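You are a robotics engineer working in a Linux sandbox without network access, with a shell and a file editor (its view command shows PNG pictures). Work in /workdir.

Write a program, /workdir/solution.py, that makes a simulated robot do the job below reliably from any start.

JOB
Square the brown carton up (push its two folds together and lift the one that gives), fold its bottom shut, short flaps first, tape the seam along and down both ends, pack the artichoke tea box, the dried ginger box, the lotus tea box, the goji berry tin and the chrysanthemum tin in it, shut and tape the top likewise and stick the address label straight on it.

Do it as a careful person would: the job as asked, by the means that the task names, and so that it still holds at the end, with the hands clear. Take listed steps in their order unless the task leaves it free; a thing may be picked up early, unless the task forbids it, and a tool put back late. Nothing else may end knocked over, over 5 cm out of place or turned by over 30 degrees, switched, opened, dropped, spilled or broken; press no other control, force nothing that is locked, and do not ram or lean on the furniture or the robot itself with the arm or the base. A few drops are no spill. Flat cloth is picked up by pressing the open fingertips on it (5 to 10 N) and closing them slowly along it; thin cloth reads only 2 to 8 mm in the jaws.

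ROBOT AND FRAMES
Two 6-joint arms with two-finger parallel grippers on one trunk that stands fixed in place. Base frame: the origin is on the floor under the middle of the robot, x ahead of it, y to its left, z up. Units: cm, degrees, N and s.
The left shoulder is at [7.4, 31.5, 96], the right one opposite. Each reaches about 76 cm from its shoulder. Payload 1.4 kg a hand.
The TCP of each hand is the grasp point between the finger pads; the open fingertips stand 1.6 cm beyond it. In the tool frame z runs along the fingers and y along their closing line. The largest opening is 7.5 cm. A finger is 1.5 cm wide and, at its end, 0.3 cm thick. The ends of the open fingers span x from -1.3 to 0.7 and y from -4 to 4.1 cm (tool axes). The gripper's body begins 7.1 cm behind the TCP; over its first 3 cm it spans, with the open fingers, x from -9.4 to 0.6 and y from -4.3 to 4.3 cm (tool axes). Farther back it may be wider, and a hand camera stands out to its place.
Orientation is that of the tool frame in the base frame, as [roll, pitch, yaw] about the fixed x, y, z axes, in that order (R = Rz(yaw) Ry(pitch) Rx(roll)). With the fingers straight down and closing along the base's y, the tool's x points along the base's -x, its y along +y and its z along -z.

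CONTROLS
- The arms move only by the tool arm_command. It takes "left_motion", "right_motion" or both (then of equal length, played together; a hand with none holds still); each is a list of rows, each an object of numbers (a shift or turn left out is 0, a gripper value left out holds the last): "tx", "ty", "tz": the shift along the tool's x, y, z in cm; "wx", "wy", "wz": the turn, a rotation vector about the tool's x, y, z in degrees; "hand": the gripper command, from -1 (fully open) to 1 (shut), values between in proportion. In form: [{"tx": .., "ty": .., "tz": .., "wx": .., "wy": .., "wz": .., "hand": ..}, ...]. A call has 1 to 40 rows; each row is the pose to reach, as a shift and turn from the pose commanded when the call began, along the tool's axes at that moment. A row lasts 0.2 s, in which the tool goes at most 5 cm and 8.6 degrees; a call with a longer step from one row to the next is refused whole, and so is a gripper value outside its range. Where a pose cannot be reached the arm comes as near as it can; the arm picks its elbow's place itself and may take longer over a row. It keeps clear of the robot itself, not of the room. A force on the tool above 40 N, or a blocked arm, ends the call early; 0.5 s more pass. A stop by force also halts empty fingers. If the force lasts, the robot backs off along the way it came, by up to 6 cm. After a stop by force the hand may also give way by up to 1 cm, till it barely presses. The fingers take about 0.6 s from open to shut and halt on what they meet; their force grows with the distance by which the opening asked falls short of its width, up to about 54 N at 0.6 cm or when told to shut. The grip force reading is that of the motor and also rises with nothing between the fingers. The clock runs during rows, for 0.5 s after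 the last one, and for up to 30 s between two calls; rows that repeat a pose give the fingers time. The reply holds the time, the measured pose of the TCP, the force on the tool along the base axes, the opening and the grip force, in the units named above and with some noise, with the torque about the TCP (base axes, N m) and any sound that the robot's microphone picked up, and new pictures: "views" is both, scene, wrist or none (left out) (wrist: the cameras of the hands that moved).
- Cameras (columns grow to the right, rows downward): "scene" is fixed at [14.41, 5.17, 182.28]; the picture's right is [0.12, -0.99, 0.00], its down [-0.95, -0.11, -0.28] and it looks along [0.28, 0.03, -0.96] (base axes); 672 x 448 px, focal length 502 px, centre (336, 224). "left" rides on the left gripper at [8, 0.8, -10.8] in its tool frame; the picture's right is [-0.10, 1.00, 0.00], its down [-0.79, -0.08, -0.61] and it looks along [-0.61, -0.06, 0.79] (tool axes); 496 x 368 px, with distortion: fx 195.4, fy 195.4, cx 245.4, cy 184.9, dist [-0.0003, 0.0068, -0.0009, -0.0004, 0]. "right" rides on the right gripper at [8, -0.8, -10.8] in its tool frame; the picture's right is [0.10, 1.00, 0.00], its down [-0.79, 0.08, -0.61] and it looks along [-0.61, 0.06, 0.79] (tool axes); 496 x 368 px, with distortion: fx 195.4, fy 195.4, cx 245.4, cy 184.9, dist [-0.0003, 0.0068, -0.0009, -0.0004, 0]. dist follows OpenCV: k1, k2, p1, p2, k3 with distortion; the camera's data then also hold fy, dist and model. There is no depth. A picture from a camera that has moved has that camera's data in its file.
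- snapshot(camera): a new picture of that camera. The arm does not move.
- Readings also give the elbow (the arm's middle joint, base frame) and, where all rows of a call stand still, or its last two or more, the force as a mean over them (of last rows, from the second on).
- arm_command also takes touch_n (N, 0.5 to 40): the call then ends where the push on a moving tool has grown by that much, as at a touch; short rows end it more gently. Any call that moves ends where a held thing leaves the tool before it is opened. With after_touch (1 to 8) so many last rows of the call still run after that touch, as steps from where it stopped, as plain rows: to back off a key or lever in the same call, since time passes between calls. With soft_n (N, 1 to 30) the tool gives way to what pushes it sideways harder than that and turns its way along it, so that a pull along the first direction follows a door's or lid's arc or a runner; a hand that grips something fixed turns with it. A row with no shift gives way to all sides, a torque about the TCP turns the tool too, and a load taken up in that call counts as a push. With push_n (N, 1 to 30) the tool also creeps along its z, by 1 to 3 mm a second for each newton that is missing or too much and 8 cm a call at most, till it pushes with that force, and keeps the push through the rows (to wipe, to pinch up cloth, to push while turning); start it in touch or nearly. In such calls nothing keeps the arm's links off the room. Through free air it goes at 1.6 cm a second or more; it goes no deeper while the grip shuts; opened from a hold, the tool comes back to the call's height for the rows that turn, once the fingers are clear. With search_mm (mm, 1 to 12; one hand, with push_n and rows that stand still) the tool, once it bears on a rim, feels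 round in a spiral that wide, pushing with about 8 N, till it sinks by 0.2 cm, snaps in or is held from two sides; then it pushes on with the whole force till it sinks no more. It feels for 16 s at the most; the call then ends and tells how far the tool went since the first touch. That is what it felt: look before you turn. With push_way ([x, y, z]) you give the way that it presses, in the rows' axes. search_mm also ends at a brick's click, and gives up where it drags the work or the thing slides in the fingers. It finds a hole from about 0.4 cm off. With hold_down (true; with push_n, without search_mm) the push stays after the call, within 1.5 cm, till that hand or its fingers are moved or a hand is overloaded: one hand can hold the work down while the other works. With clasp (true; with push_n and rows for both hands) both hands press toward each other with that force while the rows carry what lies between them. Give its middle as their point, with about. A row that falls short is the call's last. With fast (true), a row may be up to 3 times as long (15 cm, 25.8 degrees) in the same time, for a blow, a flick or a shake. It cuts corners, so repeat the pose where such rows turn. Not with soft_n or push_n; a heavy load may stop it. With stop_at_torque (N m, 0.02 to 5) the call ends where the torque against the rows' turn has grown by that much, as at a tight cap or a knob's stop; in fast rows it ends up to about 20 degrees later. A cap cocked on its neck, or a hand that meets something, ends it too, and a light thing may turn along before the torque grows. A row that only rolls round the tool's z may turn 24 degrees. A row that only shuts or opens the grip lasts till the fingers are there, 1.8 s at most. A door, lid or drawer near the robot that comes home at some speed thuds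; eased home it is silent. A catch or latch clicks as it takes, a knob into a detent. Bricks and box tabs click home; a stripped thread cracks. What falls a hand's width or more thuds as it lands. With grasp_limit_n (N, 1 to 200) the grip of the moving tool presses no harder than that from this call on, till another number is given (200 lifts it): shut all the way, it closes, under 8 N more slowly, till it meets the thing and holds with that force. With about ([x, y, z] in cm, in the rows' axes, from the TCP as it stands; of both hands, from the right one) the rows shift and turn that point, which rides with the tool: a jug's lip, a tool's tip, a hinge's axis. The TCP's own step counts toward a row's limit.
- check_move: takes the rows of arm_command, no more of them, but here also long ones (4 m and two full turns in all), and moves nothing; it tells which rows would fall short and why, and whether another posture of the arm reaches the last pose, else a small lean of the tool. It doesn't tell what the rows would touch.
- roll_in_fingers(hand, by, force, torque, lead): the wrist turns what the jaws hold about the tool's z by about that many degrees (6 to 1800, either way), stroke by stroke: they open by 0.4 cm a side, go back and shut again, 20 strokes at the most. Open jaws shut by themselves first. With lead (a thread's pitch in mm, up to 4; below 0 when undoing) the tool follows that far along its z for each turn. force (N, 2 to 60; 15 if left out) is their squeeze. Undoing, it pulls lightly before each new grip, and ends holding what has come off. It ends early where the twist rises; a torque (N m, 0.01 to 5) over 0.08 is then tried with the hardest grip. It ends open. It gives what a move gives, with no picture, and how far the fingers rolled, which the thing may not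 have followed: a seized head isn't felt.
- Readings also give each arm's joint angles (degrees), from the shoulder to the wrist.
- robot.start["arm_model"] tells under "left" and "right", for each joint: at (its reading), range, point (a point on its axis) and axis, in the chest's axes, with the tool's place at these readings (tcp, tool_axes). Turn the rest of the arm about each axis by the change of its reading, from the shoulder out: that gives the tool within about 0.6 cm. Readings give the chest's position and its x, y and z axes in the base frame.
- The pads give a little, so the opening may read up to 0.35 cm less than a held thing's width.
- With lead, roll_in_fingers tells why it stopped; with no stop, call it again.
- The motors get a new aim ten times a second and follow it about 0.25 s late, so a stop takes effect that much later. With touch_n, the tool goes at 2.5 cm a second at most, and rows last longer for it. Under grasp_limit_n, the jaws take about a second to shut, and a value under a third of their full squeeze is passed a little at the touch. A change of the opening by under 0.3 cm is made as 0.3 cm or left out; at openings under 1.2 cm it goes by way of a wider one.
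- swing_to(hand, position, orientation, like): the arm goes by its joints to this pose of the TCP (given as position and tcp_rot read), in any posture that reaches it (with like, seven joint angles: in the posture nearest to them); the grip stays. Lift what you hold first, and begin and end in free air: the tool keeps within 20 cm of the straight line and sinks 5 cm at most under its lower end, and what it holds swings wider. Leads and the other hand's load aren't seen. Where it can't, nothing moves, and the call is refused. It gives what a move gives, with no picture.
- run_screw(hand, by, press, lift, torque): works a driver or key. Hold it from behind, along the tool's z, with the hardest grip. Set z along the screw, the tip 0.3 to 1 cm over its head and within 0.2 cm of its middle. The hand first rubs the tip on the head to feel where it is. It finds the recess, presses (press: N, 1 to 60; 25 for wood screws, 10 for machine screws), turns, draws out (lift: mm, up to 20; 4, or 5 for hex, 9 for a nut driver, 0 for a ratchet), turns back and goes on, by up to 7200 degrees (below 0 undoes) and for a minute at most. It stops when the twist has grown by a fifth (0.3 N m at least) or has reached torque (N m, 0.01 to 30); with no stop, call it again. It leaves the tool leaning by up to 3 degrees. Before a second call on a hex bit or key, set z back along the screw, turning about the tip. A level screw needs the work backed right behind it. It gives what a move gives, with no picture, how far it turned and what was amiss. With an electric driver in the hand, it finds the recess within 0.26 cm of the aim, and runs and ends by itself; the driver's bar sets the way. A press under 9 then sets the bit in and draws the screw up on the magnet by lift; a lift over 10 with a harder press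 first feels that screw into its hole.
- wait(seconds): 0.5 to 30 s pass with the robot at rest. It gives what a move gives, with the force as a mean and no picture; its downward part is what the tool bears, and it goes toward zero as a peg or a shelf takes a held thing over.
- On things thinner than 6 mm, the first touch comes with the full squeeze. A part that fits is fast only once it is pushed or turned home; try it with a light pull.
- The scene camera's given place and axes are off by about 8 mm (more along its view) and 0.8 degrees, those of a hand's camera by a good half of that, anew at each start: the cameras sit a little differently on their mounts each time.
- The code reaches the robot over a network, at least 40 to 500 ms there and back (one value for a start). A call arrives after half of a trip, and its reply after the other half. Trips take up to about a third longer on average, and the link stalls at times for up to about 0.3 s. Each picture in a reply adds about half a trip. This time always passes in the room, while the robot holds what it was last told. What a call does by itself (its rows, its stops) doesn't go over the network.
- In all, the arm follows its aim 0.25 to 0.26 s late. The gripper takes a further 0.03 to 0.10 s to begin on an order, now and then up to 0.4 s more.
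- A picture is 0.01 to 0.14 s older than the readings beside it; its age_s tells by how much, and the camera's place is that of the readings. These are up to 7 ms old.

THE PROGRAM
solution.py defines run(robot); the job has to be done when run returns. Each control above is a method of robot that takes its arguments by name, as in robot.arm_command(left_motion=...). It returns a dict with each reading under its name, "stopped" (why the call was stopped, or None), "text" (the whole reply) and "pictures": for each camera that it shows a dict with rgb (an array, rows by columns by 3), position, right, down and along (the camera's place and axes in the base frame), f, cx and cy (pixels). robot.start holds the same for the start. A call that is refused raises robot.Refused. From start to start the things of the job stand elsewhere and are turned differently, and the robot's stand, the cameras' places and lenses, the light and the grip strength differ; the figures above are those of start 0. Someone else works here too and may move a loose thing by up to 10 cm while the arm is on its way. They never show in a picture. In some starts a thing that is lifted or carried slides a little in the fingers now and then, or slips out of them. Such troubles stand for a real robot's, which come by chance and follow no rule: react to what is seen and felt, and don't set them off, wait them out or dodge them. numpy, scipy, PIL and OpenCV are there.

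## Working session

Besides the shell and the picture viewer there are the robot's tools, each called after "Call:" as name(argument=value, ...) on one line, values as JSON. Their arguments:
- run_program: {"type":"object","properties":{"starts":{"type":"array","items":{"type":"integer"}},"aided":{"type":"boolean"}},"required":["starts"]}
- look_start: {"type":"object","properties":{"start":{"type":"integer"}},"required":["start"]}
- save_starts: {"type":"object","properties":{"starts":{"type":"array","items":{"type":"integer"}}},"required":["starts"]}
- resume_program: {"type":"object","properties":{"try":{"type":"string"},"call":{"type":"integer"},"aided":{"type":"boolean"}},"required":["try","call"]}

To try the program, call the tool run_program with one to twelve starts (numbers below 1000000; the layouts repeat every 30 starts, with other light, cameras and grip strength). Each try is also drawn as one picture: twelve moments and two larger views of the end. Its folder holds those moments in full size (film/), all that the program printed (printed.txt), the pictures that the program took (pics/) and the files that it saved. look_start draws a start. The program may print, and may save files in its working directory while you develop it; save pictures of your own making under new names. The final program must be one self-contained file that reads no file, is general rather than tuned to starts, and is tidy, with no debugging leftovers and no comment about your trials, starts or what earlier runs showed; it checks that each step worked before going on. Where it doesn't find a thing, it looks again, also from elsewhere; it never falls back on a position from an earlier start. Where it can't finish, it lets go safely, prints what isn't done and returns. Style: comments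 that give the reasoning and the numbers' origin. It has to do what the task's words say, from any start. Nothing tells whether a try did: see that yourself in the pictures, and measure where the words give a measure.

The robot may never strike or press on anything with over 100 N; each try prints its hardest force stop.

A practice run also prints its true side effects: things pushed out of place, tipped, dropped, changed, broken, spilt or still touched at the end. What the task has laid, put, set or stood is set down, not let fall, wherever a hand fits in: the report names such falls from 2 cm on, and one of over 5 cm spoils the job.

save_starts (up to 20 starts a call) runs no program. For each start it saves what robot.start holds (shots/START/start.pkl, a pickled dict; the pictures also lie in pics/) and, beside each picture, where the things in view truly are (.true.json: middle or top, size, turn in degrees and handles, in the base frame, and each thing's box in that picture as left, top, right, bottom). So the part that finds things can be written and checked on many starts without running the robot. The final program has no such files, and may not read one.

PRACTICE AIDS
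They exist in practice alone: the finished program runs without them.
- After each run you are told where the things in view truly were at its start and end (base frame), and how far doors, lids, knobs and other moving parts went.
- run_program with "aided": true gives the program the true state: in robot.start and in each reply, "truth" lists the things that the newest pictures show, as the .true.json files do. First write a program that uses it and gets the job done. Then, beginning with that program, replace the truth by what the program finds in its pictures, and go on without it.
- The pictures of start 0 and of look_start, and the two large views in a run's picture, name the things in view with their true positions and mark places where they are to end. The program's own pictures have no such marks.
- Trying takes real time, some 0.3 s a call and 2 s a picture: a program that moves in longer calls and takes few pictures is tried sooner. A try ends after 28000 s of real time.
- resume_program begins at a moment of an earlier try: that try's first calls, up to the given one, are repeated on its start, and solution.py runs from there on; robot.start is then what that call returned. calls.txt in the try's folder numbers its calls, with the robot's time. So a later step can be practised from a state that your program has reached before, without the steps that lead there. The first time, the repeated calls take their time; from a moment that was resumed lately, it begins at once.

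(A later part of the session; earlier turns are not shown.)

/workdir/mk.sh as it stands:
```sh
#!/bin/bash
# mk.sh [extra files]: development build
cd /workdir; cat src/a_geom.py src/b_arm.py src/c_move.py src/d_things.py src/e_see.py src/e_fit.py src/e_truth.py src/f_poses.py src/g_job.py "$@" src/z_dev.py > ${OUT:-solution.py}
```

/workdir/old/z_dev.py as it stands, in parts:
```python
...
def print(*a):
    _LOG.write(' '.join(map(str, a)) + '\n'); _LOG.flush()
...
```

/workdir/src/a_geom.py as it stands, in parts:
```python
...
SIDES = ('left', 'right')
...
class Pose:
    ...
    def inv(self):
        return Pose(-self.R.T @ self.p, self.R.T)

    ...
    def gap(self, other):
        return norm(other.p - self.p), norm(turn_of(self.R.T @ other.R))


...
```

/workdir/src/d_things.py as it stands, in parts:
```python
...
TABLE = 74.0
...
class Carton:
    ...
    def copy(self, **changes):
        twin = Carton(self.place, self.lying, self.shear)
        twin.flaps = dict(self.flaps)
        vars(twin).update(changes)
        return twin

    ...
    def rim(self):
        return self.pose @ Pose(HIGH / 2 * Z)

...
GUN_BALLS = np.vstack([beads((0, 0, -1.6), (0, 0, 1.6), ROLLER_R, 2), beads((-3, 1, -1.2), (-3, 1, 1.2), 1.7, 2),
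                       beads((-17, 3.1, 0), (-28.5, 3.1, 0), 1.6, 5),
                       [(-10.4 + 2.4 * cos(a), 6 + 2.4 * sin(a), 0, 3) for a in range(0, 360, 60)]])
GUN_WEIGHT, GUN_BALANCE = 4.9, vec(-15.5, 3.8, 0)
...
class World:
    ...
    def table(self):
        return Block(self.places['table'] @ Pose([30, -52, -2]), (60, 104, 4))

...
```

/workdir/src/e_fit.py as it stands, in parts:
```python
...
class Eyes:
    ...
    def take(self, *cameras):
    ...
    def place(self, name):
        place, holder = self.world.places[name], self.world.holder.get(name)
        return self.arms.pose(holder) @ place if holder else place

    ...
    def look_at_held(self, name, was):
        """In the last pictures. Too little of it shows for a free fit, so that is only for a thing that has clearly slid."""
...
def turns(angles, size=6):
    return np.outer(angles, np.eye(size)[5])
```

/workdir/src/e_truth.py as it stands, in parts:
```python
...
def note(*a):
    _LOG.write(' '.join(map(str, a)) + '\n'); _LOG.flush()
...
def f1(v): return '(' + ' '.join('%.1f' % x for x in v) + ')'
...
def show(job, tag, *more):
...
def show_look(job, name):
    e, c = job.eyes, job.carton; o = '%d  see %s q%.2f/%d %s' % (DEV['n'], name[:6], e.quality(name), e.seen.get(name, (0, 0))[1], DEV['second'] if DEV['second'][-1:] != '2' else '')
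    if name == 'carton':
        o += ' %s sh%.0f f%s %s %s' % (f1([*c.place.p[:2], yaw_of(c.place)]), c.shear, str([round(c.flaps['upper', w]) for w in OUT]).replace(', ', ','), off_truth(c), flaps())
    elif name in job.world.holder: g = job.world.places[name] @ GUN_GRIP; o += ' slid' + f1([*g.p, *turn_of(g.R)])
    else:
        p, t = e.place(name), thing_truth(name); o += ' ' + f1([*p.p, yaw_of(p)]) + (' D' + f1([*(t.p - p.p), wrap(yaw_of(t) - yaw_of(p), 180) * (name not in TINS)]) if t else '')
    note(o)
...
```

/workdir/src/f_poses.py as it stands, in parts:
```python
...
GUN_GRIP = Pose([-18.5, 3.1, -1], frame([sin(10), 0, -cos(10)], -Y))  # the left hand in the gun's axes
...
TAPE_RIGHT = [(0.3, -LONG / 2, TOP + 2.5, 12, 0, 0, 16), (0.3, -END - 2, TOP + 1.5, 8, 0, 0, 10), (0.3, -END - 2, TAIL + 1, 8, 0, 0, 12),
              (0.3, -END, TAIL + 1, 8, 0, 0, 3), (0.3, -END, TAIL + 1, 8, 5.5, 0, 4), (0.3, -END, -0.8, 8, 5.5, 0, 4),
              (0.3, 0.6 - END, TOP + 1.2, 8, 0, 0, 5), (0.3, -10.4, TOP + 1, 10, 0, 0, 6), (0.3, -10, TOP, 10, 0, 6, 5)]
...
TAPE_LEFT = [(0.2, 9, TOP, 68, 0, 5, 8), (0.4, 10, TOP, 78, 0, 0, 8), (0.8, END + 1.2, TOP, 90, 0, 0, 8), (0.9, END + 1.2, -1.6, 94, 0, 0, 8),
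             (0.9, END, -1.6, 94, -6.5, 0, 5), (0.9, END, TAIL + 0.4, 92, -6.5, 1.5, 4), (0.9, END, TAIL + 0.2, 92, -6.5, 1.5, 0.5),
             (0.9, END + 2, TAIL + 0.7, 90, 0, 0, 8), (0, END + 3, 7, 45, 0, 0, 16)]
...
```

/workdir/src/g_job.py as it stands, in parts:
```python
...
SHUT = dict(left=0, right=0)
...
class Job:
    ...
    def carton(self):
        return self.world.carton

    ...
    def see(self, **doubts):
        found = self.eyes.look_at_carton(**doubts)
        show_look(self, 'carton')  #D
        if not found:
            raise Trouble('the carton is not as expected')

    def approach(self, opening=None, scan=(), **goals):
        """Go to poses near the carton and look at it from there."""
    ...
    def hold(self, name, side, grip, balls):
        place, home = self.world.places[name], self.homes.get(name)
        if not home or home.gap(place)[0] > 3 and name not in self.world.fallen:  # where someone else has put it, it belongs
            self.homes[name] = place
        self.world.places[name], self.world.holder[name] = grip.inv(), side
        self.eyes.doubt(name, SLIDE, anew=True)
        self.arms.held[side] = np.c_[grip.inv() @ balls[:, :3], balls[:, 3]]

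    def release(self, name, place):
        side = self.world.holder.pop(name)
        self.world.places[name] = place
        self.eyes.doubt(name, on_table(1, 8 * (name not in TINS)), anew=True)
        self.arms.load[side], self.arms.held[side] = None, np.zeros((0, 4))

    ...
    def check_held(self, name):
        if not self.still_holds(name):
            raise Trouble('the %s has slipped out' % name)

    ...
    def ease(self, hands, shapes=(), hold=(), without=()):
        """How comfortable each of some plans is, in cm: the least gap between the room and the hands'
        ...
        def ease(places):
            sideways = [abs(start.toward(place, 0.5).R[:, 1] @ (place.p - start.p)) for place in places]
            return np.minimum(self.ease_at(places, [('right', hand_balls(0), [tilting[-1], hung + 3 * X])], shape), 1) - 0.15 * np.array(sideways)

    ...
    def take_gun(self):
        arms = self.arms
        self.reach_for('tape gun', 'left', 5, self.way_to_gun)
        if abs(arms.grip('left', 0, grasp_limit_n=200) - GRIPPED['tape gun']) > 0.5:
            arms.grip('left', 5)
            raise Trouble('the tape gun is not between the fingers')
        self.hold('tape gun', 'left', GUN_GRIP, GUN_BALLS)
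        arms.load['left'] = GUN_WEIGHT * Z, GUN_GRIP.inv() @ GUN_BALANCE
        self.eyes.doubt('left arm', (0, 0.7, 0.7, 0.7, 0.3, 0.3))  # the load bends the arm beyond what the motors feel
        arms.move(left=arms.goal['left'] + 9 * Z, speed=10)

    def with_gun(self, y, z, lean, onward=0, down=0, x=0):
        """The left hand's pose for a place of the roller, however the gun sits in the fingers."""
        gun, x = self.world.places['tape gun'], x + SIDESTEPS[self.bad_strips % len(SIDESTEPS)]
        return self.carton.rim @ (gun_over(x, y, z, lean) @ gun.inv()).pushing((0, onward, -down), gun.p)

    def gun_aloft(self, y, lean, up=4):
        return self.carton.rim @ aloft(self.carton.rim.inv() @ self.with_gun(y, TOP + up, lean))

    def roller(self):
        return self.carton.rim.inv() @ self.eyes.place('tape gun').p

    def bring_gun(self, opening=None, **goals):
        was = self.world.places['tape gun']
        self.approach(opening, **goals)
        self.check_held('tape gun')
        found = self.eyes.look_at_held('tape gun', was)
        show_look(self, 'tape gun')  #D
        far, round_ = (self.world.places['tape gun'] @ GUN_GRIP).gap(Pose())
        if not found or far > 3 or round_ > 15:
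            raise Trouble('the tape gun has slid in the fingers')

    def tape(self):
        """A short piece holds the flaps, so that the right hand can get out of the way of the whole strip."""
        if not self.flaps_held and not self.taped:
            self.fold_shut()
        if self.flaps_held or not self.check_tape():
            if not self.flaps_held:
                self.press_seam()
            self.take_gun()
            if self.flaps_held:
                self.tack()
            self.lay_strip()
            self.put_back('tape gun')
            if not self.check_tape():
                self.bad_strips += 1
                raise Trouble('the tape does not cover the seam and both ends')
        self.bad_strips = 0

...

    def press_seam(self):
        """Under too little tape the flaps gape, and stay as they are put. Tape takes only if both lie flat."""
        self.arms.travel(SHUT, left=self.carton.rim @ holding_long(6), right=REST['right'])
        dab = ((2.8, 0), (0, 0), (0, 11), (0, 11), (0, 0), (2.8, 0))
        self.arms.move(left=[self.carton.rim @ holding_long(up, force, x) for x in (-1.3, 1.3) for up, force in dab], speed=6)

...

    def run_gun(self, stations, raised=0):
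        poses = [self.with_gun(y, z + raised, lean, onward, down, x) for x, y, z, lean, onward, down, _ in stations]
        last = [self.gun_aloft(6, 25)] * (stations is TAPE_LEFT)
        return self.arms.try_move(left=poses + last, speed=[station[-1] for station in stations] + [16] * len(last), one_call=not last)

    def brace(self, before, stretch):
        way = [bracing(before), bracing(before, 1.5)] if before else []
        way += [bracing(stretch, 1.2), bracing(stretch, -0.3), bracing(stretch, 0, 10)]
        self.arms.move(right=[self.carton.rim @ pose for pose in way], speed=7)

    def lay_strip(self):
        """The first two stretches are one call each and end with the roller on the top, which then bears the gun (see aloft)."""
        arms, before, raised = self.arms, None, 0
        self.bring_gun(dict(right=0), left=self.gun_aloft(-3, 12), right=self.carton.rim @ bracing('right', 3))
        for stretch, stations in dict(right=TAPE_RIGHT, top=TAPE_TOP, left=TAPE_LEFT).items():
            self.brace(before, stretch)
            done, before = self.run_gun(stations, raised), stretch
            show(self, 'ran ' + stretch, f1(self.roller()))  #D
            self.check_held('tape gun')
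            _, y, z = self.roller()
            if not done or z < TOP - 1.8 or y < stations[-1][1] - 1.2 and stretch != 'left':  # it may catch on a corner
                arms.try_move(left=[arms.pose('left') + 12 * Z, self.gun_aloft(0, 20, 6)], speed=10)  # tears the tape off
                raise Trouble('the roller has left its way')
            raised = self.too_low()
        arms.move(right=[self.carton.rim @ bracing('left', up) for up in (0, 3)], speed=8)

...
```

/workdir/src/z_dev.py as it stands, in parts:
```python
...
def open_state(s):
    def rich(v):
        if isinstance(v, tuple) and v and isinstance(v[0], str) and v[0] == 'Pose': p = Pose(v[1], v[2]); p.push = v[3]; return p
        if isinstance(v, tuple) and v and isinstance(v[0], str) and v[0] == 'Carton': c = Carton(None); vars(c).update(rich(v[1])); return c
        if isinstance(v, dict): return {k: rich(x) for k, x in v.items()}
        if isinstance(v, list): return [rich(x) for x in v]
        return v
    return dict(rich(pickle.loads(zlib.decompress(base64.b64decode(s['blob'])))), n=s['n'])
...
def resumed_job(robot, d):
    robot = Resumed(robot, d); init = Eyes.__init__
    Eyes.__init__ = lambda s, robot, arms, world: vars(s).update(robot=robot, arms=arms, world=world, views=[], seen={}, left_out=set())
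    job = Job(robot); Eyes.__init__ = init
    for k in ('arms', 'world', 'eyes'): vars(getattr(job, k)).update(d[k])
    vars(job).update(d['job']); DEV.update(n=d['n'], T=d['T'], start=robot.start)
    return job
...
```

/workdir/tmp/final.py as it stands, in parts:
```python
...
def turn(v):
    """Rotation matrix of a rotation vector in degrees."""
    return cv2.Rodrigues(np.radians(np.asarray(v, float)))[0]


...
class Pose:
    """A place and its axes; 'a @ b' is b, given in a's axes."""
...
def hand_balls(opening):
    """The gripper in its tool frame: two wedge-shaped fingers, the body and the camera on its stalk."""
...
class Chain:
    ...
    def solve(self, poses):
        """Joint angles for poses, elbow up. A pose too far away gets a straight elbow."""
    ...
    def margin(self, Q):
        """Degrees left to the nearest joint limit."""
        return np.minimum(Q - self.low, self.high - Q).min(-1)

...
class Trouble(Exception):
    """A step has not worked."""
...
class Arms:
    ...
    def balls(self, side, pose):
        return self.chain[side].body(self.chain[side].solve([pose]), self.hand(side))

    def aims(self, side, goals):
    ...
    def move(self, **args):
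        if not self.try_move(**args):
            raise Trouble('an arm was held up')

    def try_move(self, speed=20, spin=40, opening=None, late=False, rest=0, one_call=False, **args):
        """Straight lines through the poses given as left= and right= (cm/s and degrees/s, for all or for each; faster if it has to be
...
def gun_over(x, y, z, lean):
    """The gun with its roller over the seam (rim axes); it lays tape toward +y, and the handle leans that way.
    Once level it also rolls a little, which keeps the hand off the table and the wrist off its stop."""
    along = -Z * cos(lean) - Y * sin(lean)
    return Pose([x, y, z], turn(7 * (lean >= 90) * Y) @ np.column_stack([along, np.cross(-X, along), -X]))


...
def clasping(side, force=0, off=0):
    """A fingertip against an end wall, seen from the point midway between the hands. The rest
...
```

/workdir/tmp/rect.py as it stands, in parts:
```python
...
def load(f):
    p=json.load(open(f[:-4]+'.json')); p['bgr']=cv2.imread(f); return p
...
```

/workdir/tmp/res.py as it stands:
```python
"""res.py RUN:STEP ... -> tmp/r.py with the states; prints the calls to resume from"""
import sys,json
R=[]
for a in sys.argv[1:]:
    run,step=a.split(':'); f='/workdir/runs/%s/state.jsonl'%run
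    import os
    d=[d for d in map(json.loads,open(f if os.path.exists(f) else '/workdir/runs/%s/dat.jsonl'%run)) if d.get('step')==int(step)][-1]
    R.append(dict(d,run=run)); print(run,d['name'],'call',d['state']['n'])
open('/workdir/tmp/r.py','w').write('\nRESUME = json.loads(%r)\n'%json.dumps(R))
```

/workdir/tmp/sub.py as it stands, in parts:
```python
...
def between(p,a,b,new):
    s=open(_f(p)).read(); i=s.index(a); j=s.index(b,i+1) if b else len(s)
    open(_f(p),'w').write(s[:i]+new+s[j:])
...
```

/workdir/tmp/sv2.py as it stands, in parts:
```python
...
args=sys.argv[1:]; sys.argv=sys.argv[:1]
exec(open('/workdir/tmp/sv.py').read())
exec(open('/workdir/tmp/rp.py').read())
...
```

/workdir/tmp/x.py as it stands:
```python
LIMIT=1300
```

```bash
cd /workdir; cp -r src old/src_073b; python3 - <<'E'
import sys
sys.path.insert(0,'/workdir/tmp'); from sub import *
sub('g_job.py','''        arms.move(left=arms.goal['left'] + 9 * Z, speed=10)

''','''        arms.move(left=arms.goal['left'] + 9 * Z, speed=10)
        self.eyes.take('scene', 'left')
        self.check_gun(GUN_GRIP.inv())

    def check_gun(self, was):
        """In the last pictures. Hanging askew or from the fingertips, it would brush the carton or fall."""
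        self.check_held('tape gun')
        found = self.eyes.look_at_held('tape gun', was)
        show_look(self, 'tape gun')  #D
        far, round_ = (self.world.places['tape gun'] @ GUN_GRIP).gap(Pose())
        if not found or far > 3 or round_ > 15:
            raise Trouble('the tape gun has slid in the fingers')

''',
'''        self.approach(opening, **goals)
        self.check_held('tape gun')
        found = self.eyes.look_at_held('tape gun', was)
        show_look(self, 'tape gun')  #D
        far, round_ = (self.world.places['tape gun'] @ GUN_GRIP).gap(Pose())
        if not found or far > 3 or round_ > 15:
            raise Trouble('the tape gun has slid in the fingers')
''','''        self.approach(opening, **goals)
        self.check_gun(was)
''',
'''            if not self.flaps_held:
                self.press_seam()
''','''            if not self.flaps_held:
                self.back_to_site()
                self.press_seam()
''',
'''    def press_seam(self):
''','''    def shoved(self):
        """At the carton's chosen place the wrist has some 7 degrees to spare for the tape, and loses one for each that the carton turns."""
        far, round_ = self.carton.place.gap(self.site)
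        return far > 2.5 or round_ > 6

    def back_to_site(self):
        """Clasp the ends 3 cm under the rim and carry it back, barely off the table."""
        if not self.shoved():
            return
        arms, up = self.arms, (self.carton.rim.p[2] - TABLE - 3) * Z
        clasps = [Pose(up, turn(tilt * Y)) for tilt in (45, 30, 15)]
        eases = self.ease([(s, hand_balls(0), [[place @ clasp @ clasping(s, off=2.5) for place in (self.carton.place, self.site)] for clasp in clasps])
                           for s in SIDES])
        clasp = clasps[int(np.argmax(np.minimum(eases, 2)))]
        note('back to site', f1(eases))  #D
        self.approach(SHUT, **{s: self.carton.place @ clasp @ clasping(s, off=2.5) for s in SIDES})
        start, end = self.carton.place @ clasp, self.site @ clasp
        arms.try_move(**{s: [start @ clasping(s, off=0.5), start @ clasping(s, 2), start @ clasping(s, 10.5)] for s in SIDES}, speed=4, rest=2)
        arms.try_move(**{s: [point @ clasping(s, 10.5) for point in (start + Z, end + Z, end)] for s in SIDES}, speed=4, spin=12)
        self.carton.place = self.site
        show(self, 'carried')  #D
        arms.move(**{s: [end @ clasping(s), end @ clasping(s, off=2.5), end @ clasping(s, off=3) + 6 * Z] for s in SIDES}, speed=(5, 5, 10))
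        self.see()

    def press_seam(self):
''',
'''    def run_gun(self, stations, raised=0):
        poses = [self.with_gun(y, z + raised, lean, onward, down, x) for x, y, z, lean, onward, down, _ in stations]
        last = [self.gun_aloft(6, 25)] * (stations is TAPE_LEFT)
        return self.arms.try_move(left=poses + last, speed=[station[-1] for station in stations] + [16] * len(last), one_call=not last)
''','''    def gun_way(self, stations, raised=0):
        return [self.with_gun(y, z + raised, lean, onward, down, x) for x, y, z, lean, onward, down, _ in stations]

    def run_gun(self, stations, raised):
        last = [self.gun_aloft(6, 25)] * (stations is TAPE_LEFT)
        speeds = [station[-1] for station in stations] + [16] * len(last)
        return self.arms.try_move(left=self.gun_way(stations, raised) + last, speed=speeds, one_call=not last)
''',
'''        arms, before, raised = self.arms, None, 0
        self.bring_gun(''','''        arms, chain, before, raised = self.arms, self.arms.chain['left'], None, 0
        note('  margin %.1f' % chain.margin(chain.solve(arms.aims('left', self.gun_way(TAPE_RIGHT + TAPE_LEFT)))).min(), 'off site', f1(self.carton.place.gap(self.site)))  #D
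        if self.shoved() and chain.margin(chain.solve(arms.aims('left', self.gun_way(TAPE_RIGHT + TAPE_LEFT)))).min() < 0:
            raise Trouble('the carton has been shoved to where the tape gun cannot follow')
        self.bring_gun(''')
E
grep -n "def take" -A16 src/e_fit.py; grep -n "def accept" -A14 src/e_fit.py; grep -n "def sure" -A14 src/e_fit.py; ./mk.sh tmp/x.py
cat > tmp/c757b.py <<'E'
import sys
sys.argv=sys.argv[:1]
exec(open('/workdir/tmp/sv2.py').read())
def dat(run): return [json.loads(l) for l in open('/workdir/runs/%s/dat.jsonl'%run)]
import glob
class R: pass
for f in sorted(glob.glob('/workdir/runs/07[23]_*')):
  run=f.split('/')[-1]; out=[]
  for l in open(f+'/dat.jsonl'):
    if '"step"' not in l[:12]: continue
    d=json.loads(l)
    if d['step'] not in (4,13): continue
    job=resumed_job(R(),open_state(d['state'])); ch=job.arms.chain['left']
    job.hold('tape gun','left',GUN_GRIP,GUN_BALLS); job.arms.load['left'] = GUN_WEIGHT * Z, GUN_GRIP.inv() @ GUN_BALANCE
    m=ch.margin(ch.solve(job.arms.aims('left',job.gun_way(TAPE_RIGHT+TAPE_LEFT)))).min()
    job.release('tape gun',job.homes['tape gun'])
    up=(job.carton.rim.p[2]-TABLE-3)*Z; clasps=[Pose(up,turn(t*Y)) for t in (60,45,30,15)]
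    E=[]
    for sh in (Pose(),Pose([3,0,0],turn(13*Z)),Pose([2,-2,0],turn(-14*Z))):
      hands=[(s,hand_balls(0),[[job.site@sh@c@clasping(s,off=2.5)] for c in clasps]) for s in SIDES]
      e=job.ease(hands); t=np.min([job.world.table().gap(job.arms.balls(s,p[0])[:,4:]) for s,_,pl in hands for p in pl[-1:]])
      E.append(f1(e))
    out.append('m%.1f off%s %s tbl%.1f'%(m,f1(job.carton.place.gap(job.site)),' '.join(E),t))
  print(run[4:],'\n         '.join(out))
E
python3 tmp/c757b.py 2>&1 | cut -c1-200
```

```text
130:    def take(self, *cameras):
131-        arms, self.views = self.arms, []
132-        for name in cameras:
133-            reply = self.robot.snapshot(camera=name)
134-            trace(self.arms, 'snapshot', reply); dump(pic=name, n=DEV['n'], tag='', expect=expected(self.world))  #D
135-            view = View(name, reply['pictures'][name])
136-            if name in SIDES:  # the arm may have crept since its last reading
137-                arms.read[name] = view.read @ self.mount[name].inv()
138-            if name not in self.casts:
139-                self.casts[name] = view.colour_cast()
140-            view.cast = self.casts[name]
141-            self.hide_arms(view)
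142-            self.views.append(view)
143-        return self.views
144-
145-    def hide_arms(self, view, *also):
146-        arms, camera = self.arms, self.camera(view)
373:    def accept(self, name, before):
374-        """A fit that failed would mislead the next one."""
375-        if not self.sure(name):
376-            DEV['second'] += ' NO q%.2f %s ' % (self.quality(name), off_truth(self.world.carton) if name == 'carton' else '')  #D
377-            self.restore(before)
378-            self.seen = {}
379-        return self.sure(name)
380-
381-    def look_at(self, name, *cameras, within=15):
382-        """Someone may have moved it by 10 cm, and a box that has fallen may lie or stand."""
383-        def search(tipped, views):
384-            self.world.on_end ^= tipped
385-            self.find(views, name, within)
386-
387-        self.doubt(name, on_table(0.7, 5 * (name not in TINS)))
347:    def sure(self, name):
348-        """Well matched, and by edges that fix its turn (the gun's round roll alone does not)."""
349-        yaw = self.slots[name][5]
350-        return self.quality(name) > (0.5 if name == 'carton' else 0.42) and self.cov[yaw, yaw] < (5 if name in GOODS else 3) ** 2
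351-
352-    def place(self, name):
353-        place, holder = self.world.places[name], self.world.holder.get(name)
354-        return self.arms.pose(holder) @ place if holder else place
355-
356-    def look(self, name, views, enough, searches, guesses=()):
357-        """Fit everything from where it is believed to be, first to the nearest edges and then to farther ones too, and
358-        again after each guess. Unless the thing then matches well enough, also after each search. Keep the best."""
359-        self.doubt_arms()
360-        before, results = self.save(), []
361-        for change, reach in [(None, 6), (None, 26)] + [(change, 14) for change in (*guesses, *searches)]:
start498 m20.0 off(1.2 1.8) (-2.2 -1.2 -1.2 3.5) (-1.3 -1.2 4.8 4.4) (-2.6 -1.7 -1.2 -1.2) tbl13.3
         m23.6 off(0.4 1.1) (-1.3 -1.2 0.3 3.2) (-1.2 1.3 4.1 2.5) (-1.8 -1.2 -1.2 -1.2) tbl5.8
start613 m21.0 off(1.2 5.6) (-2.0 2.1 3.7 2.9) (1.7 4.7 5.3 4.8) (-2.4 -1.3 -0.1 2.0) tbl13.2
         m13.0 off(0.3 0.0) (2.0 3.5 3.5 2.1) (3.8 4.0 4.6 3.6) (-1.8 1.2 1.4 1.1) tbl5.7
start625 m16.4 off(2.0 5.0) (-2.2 -1.2 0.4 3.0) (-1.4 1.1 5.1 4.4) (-2.6 -1.7 -1.2 -1.2) tbl13.2
         m26.0 off(0.5 2.0) (-1.2 -0.5 3.2 2.3) (-1.2 4.6 4.5 2.9) (-1.6 -1.2 -1.2 -1.2) tbl5.7
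start628 m16.4 off(0.8 1.9) (-2.2 -1.2 0.9 3.0) (-1.4 1.5 5.1 4.4) (-2.6 -1.7 -1.2 -1.2) tbl13.2
         m21.9 off(0.9 1.5) (-1.2 -0.8 3.4 2.5) (-1.2 4.7 4.8 3.2) (-1.6 -1.2 -1.2 -1.2) tbl5.7
start632 m27.1 off(1.8 5.7) (-1.7 1.6 4.8 3.8) (1.0 4.6 5.5 5.1) (-2.2 -1.2 -1.2 2.6) tbl13.2
         m7.4 off(0.7 1.8) (1.4 4.0 3.0 2.1) (2.6 4.3 5.1 3.5) (-1.6 -1.2 1.5 1.1) tbl5.7
start633 m19.7 off(1.9 4.8) (-2.0 0.7 4.1 3.5) (0.2 3.9 5.3 4.7) (-2.4 -1.4 -1.2 1.8) tbl13.2
         m17.3 off(0.6 0.8) (0.6 3.6 2.9 2.1) (3.1 4.6 5.2 3.6) (-1.6 -1.2 1.4 1.1) tbl5.8
start667 m19.6 off(0.7 2.1) (-0.4 2.9 4.6 3.6) (2.4 4.9 5.5 5.1) (-2.2 -1.2 2.0 2.4) tbl13.2
         m2.1 off(0.4 2.6) (2.9 4.1 3.1 1.6) (4.1 4.2 4.8 3.7) (-1.5 2.1 1.5 0.5) tbl5.7
start672 m24.3 off(2.0 0.1) (-2.1 -1.3 2.4 3.2) (-1.3 2.5 5.1 4.5) (-2.6 -1.6 -1.3 -1.3) tbl13.2
         m24.4 off(0.8 3.8) (-1.3 0.8 2.8 1.9) (0.3 4.8 4.5 2.9) (-1.6 -1.3 -1.3 0.1) tbl5.8
start676 m22.0 off(1.4 0.7) (-2.2 -1.2 0.4 3.0) (-1.4 1.1 5.1 4.4) (-2.6 -1.7 -1.2 -1.2) tbl13.2
         m21.0 off(0.4 0.4) (-1.4 1.5 3.2 3.0) (1.2 4.1 5.0 3.6) (-1.9 -1.2 -1.2 1.4) tbl5.7
start682 m26.6 off(1.4 2.1) (-2.2 -1.2 0.4 3.0) (-1.4 1.1 5.1 4.4) (-2.6 -1.7 -1.2 -1.2) tbl13.2
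         m18.0 off(0.6 1.5) (0.3 3.3 3.3 2.5) (-1.3 1.5 4.2 3.9) (-1.7 -1.2 1.4 1.5) tbl5.8
start696 m27.4 off(1.9 1.4) (-1.8 1.9 4.6 3.6) (1.5 4.7 5.4 5.0) (-2.3 -1.2 -1.2 2.5) tbl13.2
         m10.8 off(0.9 0.8) (2.2 3.8 3.8 2.8) (-2.2 -1.3 0.2 1.5) (-1.5 1.3 2.2 1.7) tbl5.8
start727 m24.4 off(1.5 1.0) (-0.4 2.9 4.6 3.6) (2.4 4.8 5.5 5.1) (-2.2 -1.3 2.0 2.4) tbl13.2
         m5.1 off(0.8 0.0) (2.9 4.0 3.0 1.5) (3.8 4.0 4.6 3.7) (-1.4 2.0 1.4 0.4) tbl5.8
start628 m16.3 off(1.5 4.2) (-2.2 -1.2 1.2 3.1) (-1.3 1.7 5.1 4.4) (-2.6 -1.7 -1.2 -1.2) tbl13.2
         m21.4 off(0.5 0.4) (-1.2 1.0 2.5 1.7) (0.5 4.8 4.4 2.8) (-1.6 -1.2 -1.2 0.4) tbl5.7
start727 m26.0 off(1.0 6.1) (-0.3 2.9 4.5 3.5) (2.5 4.8 5.5 5.1) (-2.2 -1.3 2.1 2.4) tbl13.2
         m3.4 off(0.8 2.5) (2.6 3.8 2.7 1.6) (1.6 1.8 2.6 3.7) (-1.3 1.8 1.1 0.5) tbl5.8
start751 m24.8 off(1.7 1.4) (-2.0 -1.2 2.7 3.1) (-1.2 2.7 5.2 4.6) (-2.5 -1.5 -1.2 -1.2) tbl13.2
         m18.3 off(0.5 1.7) (0.1 3.2 3.2 2.4) (1.5 1.7 2.6 3.4) (-1.7 -1.2 1.4 1.5) tbl5.7
start752 m26.1 off(1.3 0.3) (-1.9 1.6 4.5 3.6) (1.2 4.4 5.3 4.9) (-2.3 -1.3 -1.2 2.6) tbl13.2
         m7.0 off(0.2 0.4) (1.8 3.9 2.9 2.0) (2.7 4.2 4.9 3.3) (-1.5 0.0 1.4 0.9) tbl5.8
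start754 m22.5 off(0.6 6.9) (-1.8 2.3 4.8 3.7) (1.9 4.8 5.5 5.1) (-2.2 -1.2 -1.2 2.6) tbl13.2
         m17.7 off(0.7 2.9) (2.1 3.9 2.9 1.8) (0.7 0.8 1.9 3.3) (-1.3 0.8 1.2 0.7) tbl5.8
start756 m23.6 off(0.8 1.6) (-1.8 2.2 4.7 3.7) (1.7 4.9 5.4 5.0) (-2.3 -1.2 -1.2 2.6) tbl13.2
         m7.9 off(0.3 2.5) (2.2 3.5 3.7 2.5) (0.9 1.1 1.9 3.0) (-1.8 1.2 1.6 1.3) tbl5.7
start757 m25.2 off(2.4 0.3) (-0.7 2.8 4.5 3.5) (2.3 4.8 5.5 5.1) (-2.2 -1.3 1.8 2.4) tbl13.2
         m-7.0 off(3.1 11.6) (2.6 3.7 2.6 1.3) (2.1 2.2 3.0 3.7) (-1.4 1.6 1.0 0.2) tbl5.8
start763 m24.8 off(1.6 0.0) (-2.0 2.2 4.6 3.7) (1.8 4.8 5.4 4.9) (-2.4 -1.3 0.5 2.6) tbl13.2
         m10.9 off(0.5 1.4) (2.0 3.7 3.2 1.9) (2.2 2.4 3.2 3.6) (-1.7 1.3 1.6 0.9) tbl5.8
start767 m28.2 off(1.1 4.4) (-1.8 0.9 3.9 3.0) (0.3 4.2 5.4 5.0) (-2.2 -1.2 -1.2 1.9) tbl13.2
         m8.8 off(0.3 1.9) (1.2 3.4 2.3 1.3) (1.5 1.7 2.7 3.7) (-1.3 -1.2 0.7 0.2) tbl5.8
start768 m18.0 off(2.1 2.9) (-2.2 -1.3 -1.3 3.5) (-1.3 -1.3 4.8 4.4) (-2.6 -1.7 -1.3 -1.3) tbl13.3
         m21.1 off(0.4 1.2) (-1.3 -1.3 -0.4 3.0) (-1.3 0.9 4.1 2.5) (-1.8 -1.3 -1.3 -1.3) tbl5.9
start769 m20.9 off(2.2 2.8) (-2.3 -1.3 -1.3 3.0) (-1.4 0.0 5.0 4.3) (-2.7 -1.8 -1.3 -1.3) tbl13.2
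         m22.6 off(0.2 0.4) (-1.3 0.2 2.7 2.0) (-0.4 4.4 4.5 2.9) (-1.8 -1.3 -1.3 -1.3) tbl5.8
start771 m22.9 off(1.7 3.8) (-1.9 2.4 4.6 3.6) (2.0 5.0 5.4 5.0) (-2.3 -1.3 0.8 2.5) tbl13.2
         m9.1 off(1.1 3.7) (2.1 3.8 2.8 1.7) (-1.8 -1.5 0.0 1.5) (-1.5 1.2 1.2 0.7) tbl5.8
```

```bash
cd /workdir; python3 - <<'E'
import sys
sys.path.insert(0,'/workdir/tmp'); from sub import *
between('g_job.py','    def shoved(self):','        eases = self.ease([(s, hand_balls(0), [[place @ clasp','''    def shoved(self):
        """Whether the carton is far from its chosen place, or where the left wrist meets its stop: the gun's weight takes 6 degrees of its way."""
        chain, hands = self.arms.chain['left'], [gun_over(*station[:4]) @ GUN_GRIP for station in TAPE_RIGHT + TAPE_LEFT]
        here, there = (chain.margin(chain.solve([self.carton.copy(place=place).rim @ hand for hand in hands])).min()
                       for place in (self.carton.place, self.site))
        far, round_ = self.carton.place.gap(self.site)
        note('  spare %.1f, at the site %.1f; off %.1f %.1f' % (here, there, far, round_))  #D
        return here < min(6, there - 3) or far > 5 or round_ > 18

    def back_to_site(self):
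        """Clasp the ends 3 cm under the rim and carry it there, barely off the table."""
        arms, up = self.arms, (self.carton.rim.p[2] - TABLE - 3) * Z
        clasps = [Pose(up, turn(tilt * Y)) for tilt in (30, 15, 45, 0)]
''')
sub('g_job.py','''                self.back_to_site()
''','''                if self.shoved():
                    self.back_to_site()
''')
between('g_job.py','    def gun_way(self','    def brace(self','''    def run_gun(self, stations, raised=0):
        poses = [self.with_gun(y, z + raised, lean, onward, down, x) for x, y, z, lean, onward, down, _ in stations]
        last = [self.gun_aloft(6, 25)] * (stations is TAPE_LEFT)
        return self.arms.try_move(left=poses + last, speed=[station[-1] for station in stations] + [16] * len(last), one_call=not last)

''')
between('g_job.py',"        arms, chain, before, raised = self.arms",'        self.bring_gun(dict(right=0)','''        arms, before, raised = self.arms, None, 0
        if self.shoved():
            raise Trouble('the carton has been shoved to where the tape gun cannot follow')
''')
E
diff old/src_073/g_job.py src/g_job.py; python3 tmp/res.py 073_start757:13; ./mk.sh tmp/x.py tmp/r.py
```

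```text
699a700,710
>         self.eyes.take('scene', 'left')
>         self.check_gun(GUN_GRIP.inv())
> 
>     def check_gun(self, was):
>         """In the last pictures. Hanging askew or from the fingertips, it would brush the carton or fall."""
>         self.check_held('tape gun')
>         found = self.eyes.look_at_held('tape gun', was)
>         show_look(self, 'tape gun')  #D
>         far, round_ = (self.world.places['tape gun'] @ GUN_GRIP).gap(Pose())
>         if not found or far > 3 or round_ > 15:
>             raise Trouble('the tape gun has slid in the fingers')
715,720c726
<         self.check_held('tape gun')
<         found = self.eyes.look_at_held('tape gun', was)
<         show_look(self, 'tape gun')  #D
<         far, round_ = (self.world.places['tape gun'] @ GUN_GRIP).gap(Pose())
<         if not found or far > 3 or round_ > 15:
<             raise Trouble('the tape gun has slid in the fingers')
---
>         self.check_gun(was)
727a734,735
>                 if self.shoved():
>                     self.back_to_site()
749a758,783
>     def shoved(self):
>         """Whether the carton is far from its chosen place, or where the left wrist meets its stop: the gun's weight takes 6 degrees of its way."""
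>         chain, hands = self.arms.chain['left'], [gun_over(*station[:4]) @ GUN_GRIP for station in TAPE_RIGHT + TAPE_LEFT]
>         here, there = (chain.margin(chain.solve([self.carton.copy(place=place).rim @ hand for hand in hands])).min()
>                        for place in (self.carton.place, self.site))
>         far, round_ = self.carton.place.gap(self.site)
>         note('  spare %.1f, at the site %.1f; off %.1f %.1f' % (here, there, far, round_))  #D
>         return here < min(6, there - 3) or far > 5 or round_ > 18
> 
>     def back_to_site(self):
>         """Clasp the ends 3 cm under the rim and carry it there, barely off the table."""
>         arms, up = self.arms, (self.carton.rim.p[2] - TABLE - 3) * Z
>         clasps = [Pose(up, turn(tilt * Y)) for tilt in (30, 15, 45, 0)]
>         eases = self.ease([(s, hand_balls(0), [[place @ clasp @ clasping(s, off=2.5) for place in (self.carton.place, self.site)] for clasp in clasps])
>                            for s in SIDES])
>         clasp = clasps[int(np.argmax(np.minimum(eases, 2)))]
>         note('back to site', f1(eases))  #D
>         self.approach(SHUT, **{s: self.carton.place @ clasp @ clasping(s, off=2.5) for s in SIDES})
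>         start, end = self.carton.place @ clasp, self.site @ clasp
>         arms.try_move(**{s: [start @ clasping(s, off=0.5), start @ clasping(s, 2), start @ clasping(s, 10.5)] for s in SIDES}, speed=4, rest=2)
>         arms.try_move(**{s: [point @ clasping(s, 10.5) for point in (start + Z, end + Z, end)] for s in SIDES}, speed=4, spin=12)
>         self.carton.place = self.site
>         show(self, 'carried')  #D
>         arms.move(**{s: [end @ clasping(s), end @ clasping(s, off=2.5), end @ clasping(s, off=3) + 6 * Z] for s in SIDES}, speed=(5, 5, 10))
>         self.see()
> 
790a825,826
>         if self.shoved():
>             raise Trouble('the carton has been shoved to where the tape gun cannot follow')
073_start757 taping the top call 461
```

Call:
resume_program(try="073_start757", call=461, aided=true)

```text
start 757: the program ran to its end; ended at 921 s after 130 calls; force stops 0; side effects: none; picture: runs/074_start757/film.png
truly, at the start (base frame, cm): brown carton middle [31.1, 0.5, 74.2], turned -84.0 degrees; artichoke tea box middle [55.0, 31.5, 76.8], turned -90.0 degrees; brown carton inside top [26.6, 0.0, 81.8], turned -84.0 degrees; dried ginger box middle [47.6, 31.5, 76.8], turned -90.0 degrees; lotus tea box middle [40.2, 31.5, 76.8], turned -90.0 degrees; goji berry tin middle [52.8, 20.7, 76.8], turned -90.0 degrees; chrysanthemum tin middle [42.8, 20.7, 76.8], turned -90.0 degrees; address label middle [41.8, -35.3, 81.5], turned -66.0 degrees; red tape gun middle [28.5, 29.1, 76.9], turned -89.0 degrees; brown carton back bottom flap middle [23.8, -15.4, 75.1], turned to 0.0 degrees (shut 90.0, open 0.0); brown carton back wall middle [32.6, -14.4, 75.1], turned to 178.0 degrees (shut 90.0, open 0.0); brown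 carton front bottom flap middle [22.2, -0.5, 74.2], turned to 0.0 degrees (shut 90.0, open 0.0); brown carton left bottom flap middle [22.3, 3.1, 74.8], turned to 0.0 degrees (shut 90.0, open 0.0); brown carton left wall middle [30.7, 4.0, 74.8], turned to 2.0 degrees (shut 90.0, open 0.0); brown carton right bottom flap middle [24.6, -18.8, 74.4], turned to -0.0 degrees (shut 90.0, open 0.0); brown carton right wall middle [33.0, -17.9, 74.4], turned to 2.0 degrees (shut 90.0, open 0.0)
truly, at the end (base frame, cm): brown carton middle [44.6, -1.5, 79.2], turned -115.0 degrees; address label middle [40.8, 0.7, 84.6], turned -24.0 degrees; red tape gun middle [29.6, 30.0, 76.9], turned -89.0 degrees; label feeder middle [44.2, -34.3, 77.7], turned -67.0 degrees; brown carton left top flap middle [40.6, 8.8, 83.9], turned to 90.0 degrees (shut 90.0, open 0.0); herb order board middle [47.8, 26.5, 74.4], turned -90.0 degrees; brown carton left wall middle [42.4, 12.2, 79.2], turned to 92.4 degrees (shut 90.0, open 0.0); brown carton right wall middle [33.1, -8.2, 79.2], turned to 92.4 degrees (shut 90.0, open 0.0); brown carton right top flap middle [34.8, -4.8, 83.9], turned to 90.0 degrees (shut 90.0, open 0.0); brown carton back top flap middle [34.3, 3.9, 84.3], turned to 90.2 degrees (shut 90.0, open 0.0); brown carton back wall middle [30.9, 5.5, 79.2], turned to 87.6 degrees (shut 90.0, open 0.0); water cooler cool paddle middle [54.4, 59.5, 80.1], turned to -0.0 degrees (shut 0.0, open 22.0); brown carton front top flap middle [41.1, 0.1, 84.3], turned to 90.3 degrees (shut 90.0, open 0.0)
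truly, parts that move: brown carton back bottom flap turns from 90 (shut) to 0 (open) degrees: 0 at the start, -20.9 to 90.3 on the way, 90 at the end; brown carton back wall turns from 90 (shut) to 0 (open) degrees: 178 at the start, 45 to 178 on the way, 87.6 at the end; brown carton front bottom flap turns from 90 (shut) to 0 (open) degrees: 0 at the start, -1.6 to 90.3 on the way, 90 at the end; brown carton left bottom flap turns from 90 (shut) to 0 (open) degrees: 0 at the start, 0 to 126.7 on the way, 89.7 at the end; brown carton left wall turns from 90 (shut) to 0 (open) degrees: 2 at the start, 2 to 92.4 on the way, 92.4 at the end; brown carton right bottom flap turns from 90 (shut) to 0 (open) degrees: -0 at the start, -1.2 to 128.7 on the way, 89.7 at the end; brown carton right wall turns from 90 (shut) to 0 (open) degrees: 2 at the start, 2 to 135 on the way, 92.4 at the end; brown carton right top flap turns from 90 (shut) to 0 (open) degrees: -0 at the start, -2.3 to 129 on the way, 90 at the end
```

```bash
cd /workdir; cut -c1-200 runs/074_start757/log.txt
```

```text
resumed 073_start757 clock 686.7, was 686.7
== 13 taping the top: call 462, clock 688, cpu 0.0
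grasp gun [0 0 0] ease 4.0, 4.7
465  see tape g q0.96/138  (23.7 15.8 76.9 -89.0) D(0.9 -0.3 0.0 0.0)
466 round |l(0.1 -0.0 0.3) w4.98 |r(0.4 0.2 0.5) w3.20 D(0.6 -0.6 0.4) t90  tape gun
468  see tape g q0.90/122  (23.5 15.8 76.9 -89.2) D(1.0 -0.3 0.0 0.2)
473  see tape g q0.89/89  slid(0.3 0.1 0.2 0.0 0.1 0.1)
477  see carton q0.87/218  (40.1 2.0 -15.6) sh89 f[90,90,90,90] D(0.5 -0.6 0.6) t90 
477  see tape g q0.68/65  slid(0.3 0.1 0.2 0.0 0.3 0.1)
   >> 479  heard: rip, rip, snap
483  see carton q0.79/203 1/4 (40.2 1.8 -17.3) sh89 f[90,90,90,90] D(0.5 -0.4 2.3) t90 
  spare 1.0, at the site 11.4; off 3.1 10.0
TROUBLE the carton has been shoved to where the tape gun cannot follow
491  see tape g q0.96/132  (23.5 14.7 76.9 -89.0) D(0.9 -0.3 0.0 0.0)
496  see carton q0.67/156  (40.1 1.9 -15.1) sh89 f[90,90,90,90] D(0.6 -0.5 0.1) t90 
500  see carton q0.75/192 0/4 (39.9 1.8 -15.5) sh89 f[90,90,90,90] D(0.7 -0.3 0.5) t90 
  tail right 000000002888877
504  see carton q0.80/162 1/4 (40.0 2.1 -14.2) sh89 f[90,90,90,90] D(0.7 -0.7 -0.8) t90 
  tail left 000000002877777
tape 0000003777600000058885 000000 000000
  spare -4.1, at the site 11.4; off 2.9 13.1
back to site (2.6 1.3 3.0 -2.3)
508  see carton q0.78/255  (40.1 2.1 -15.7) sh89 f[90,90,90,90] D(0.6 -0.6 0.7) t90 
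510 carried |l(-0.5 -0.1 -0.0) |r(0.6 0.1 0.3) D(0.6 -0.2 2.3) t90 
514  see carton q0.74/247 2/3 (37.0 2.4 -24.9) sh89 f[90,90,90,90] D(0.7 -0.2 -0.1) t90 
grasp gun [0 0 0] ease 3.8, 4.5
520  see tape g q0.96/141  (23.8 14.9 76.9 -88.6) D(0.7 -0.4 0.0 -0.4)
521 round |l(0.0 0.1 0.2) w4.95 D(0.7 -0.2 -0.2) t90  tape gun
523  see tape g q0.88/122  (23.6 14.9 76.9 -88.8) D(0.9 -0.4 0.0 -0.2)
528  see tape g q0.92/90  slid(0.3 0.1 0.2 -0.0 -0.1 0.2)
  spare 7.3, at the site 11.4; off 0.1 2.6
532  see carton q0.84/151  (36.9 2.1 -25.5) sh89 f[90,90,90,90] D(0.7 0.0 0.5) t90 
532  see tape g q0.58/58  slid(0.3 0.1 0.3 -0.1 -0.3 0.2)
   >> 534  heard: rip, rip, rip
534 ran right |l(-0.0 -0.1 -0.2) w2.18 |r(0.2 0.0 0.1) D(0.7 0.0 0.4) t90  (0.1 -9.8 1.3)
   >> 536  heard: rip, rip, rip, rip
536 ran top |l(0.1 0.2 0.1) w2.18 |r(-0.0 0.1 0.1) D(0.7 0.0 0.4) t90  (0.3 8.7 1.0)
   >> 538  heard: rip, rip, rip, snap, rip, snap
539 ran left |l(0.2 0.2 0.4) w2.18 |r(0.2 0.1 0.1) D(0.7 0.0 0.4) t90  (-15.9 6.4 6.2)
547  see tape g q0.96/141  (24.0 16.1 76.9 -89.2) D(1.0 -0.3 0.0 0.2)
551  see carton q0.71/227 0/4 (37.0 2.2 -24.9) sh88 f[90,90,90,90] D(0.7 -0.1 -0.1) t90 
  tail right 999999888888888
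555  see carton q0.73/201 0/4 (36.6 1.9 -23.2) sh89 f[90,90,90,90] D(0.9 0.3 -1.8) t90 
  tail left 888878777777778
tape 5666666665666666666666 877887 998998
== 14 sticking the label on: call 556, clock 857, cpu 25.0
grasp label 7 ease 2.2
560  see addres q0.95/80  (41.2 -35.2 81.5 23.6) D(0.6 -0.1 0.0 0.4)
561 round |r(-0.2 0.1 0.0) w3.50 D(0.8 0.2 -1.4) t90 (19.6 -32.1 7.5) y48 t0 
563  see addres q0.93/78  (41.2 -35.2 81.5 23.4) D(0.6 -0.1 0.0 0.6)
564 label |r(0.3 0.1 1.0) D(0.8 0.2 -1.3) t90 (20.1 -32.0 8.6) y46 t3 
565 peeled |r(-0.1 0.1 -0.2) D(0.8 0.2 -1.3) t90 (15.9 -35.6 13.2) y44 t45 
feeder [0.9 0.9 0.9 0.9 0.9 0.8 0.9 0.9 0.9]
571  see carton q0.69/219  (37.0 2.4 -24.8) sh89 f[90,90,90,90] D(0.7 -0.2 -0.2) t90 
571 over |l(-0.5 -0.8 0.3) |r(0.3 -0.5 -0.1) D(0.7 -0.2 -0.2) t90 (4.0 -0.9 18.1) y-89 t40 
572 down |l(-0.5 -0.8 0.2) |r(-0.0 0.2 0.6) D(0.7 -0.2 -0.2) t90 (4.1 0.4 11.5) y-89 t5 
573 held |l(-0.1 -0.0 0.3) |r(0.1 0.2 0.6) D(0.8 -0.2 -0.2) t90 (4.2 0.4 11.4) y-89 t4 
576 free |l(-0.1 -0.0 -0.4) |r(-0.1 0.0 -0.3) w1.22 D(0.8 -0.3 -0.2) t90 (4.1 0.1 10.6) y-89 t0 
== 15 smoothing the label: call 577, clock 889, cpu 28.0
581 smoothed |l(-0.0 0.0 -0.1) D(0.8 -0.3 -0.2) t90 (4.1 0.1 10.6) y-89 t0 
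586  see carton q0.63/191  (37.2 2.2 -25.0) sh89 f[90,90,90,90] D(0.6 -0.2 -0.0) t90 
589  see addres q0.81/19 1/3 (40.2 1.0 84.4 65.4) D(0.6 -0.3 0.2 0.6)
label off 0.3 crooked 0.4 True
== end: call 591, clock 921, cpu 30.4 rest 0.9
```

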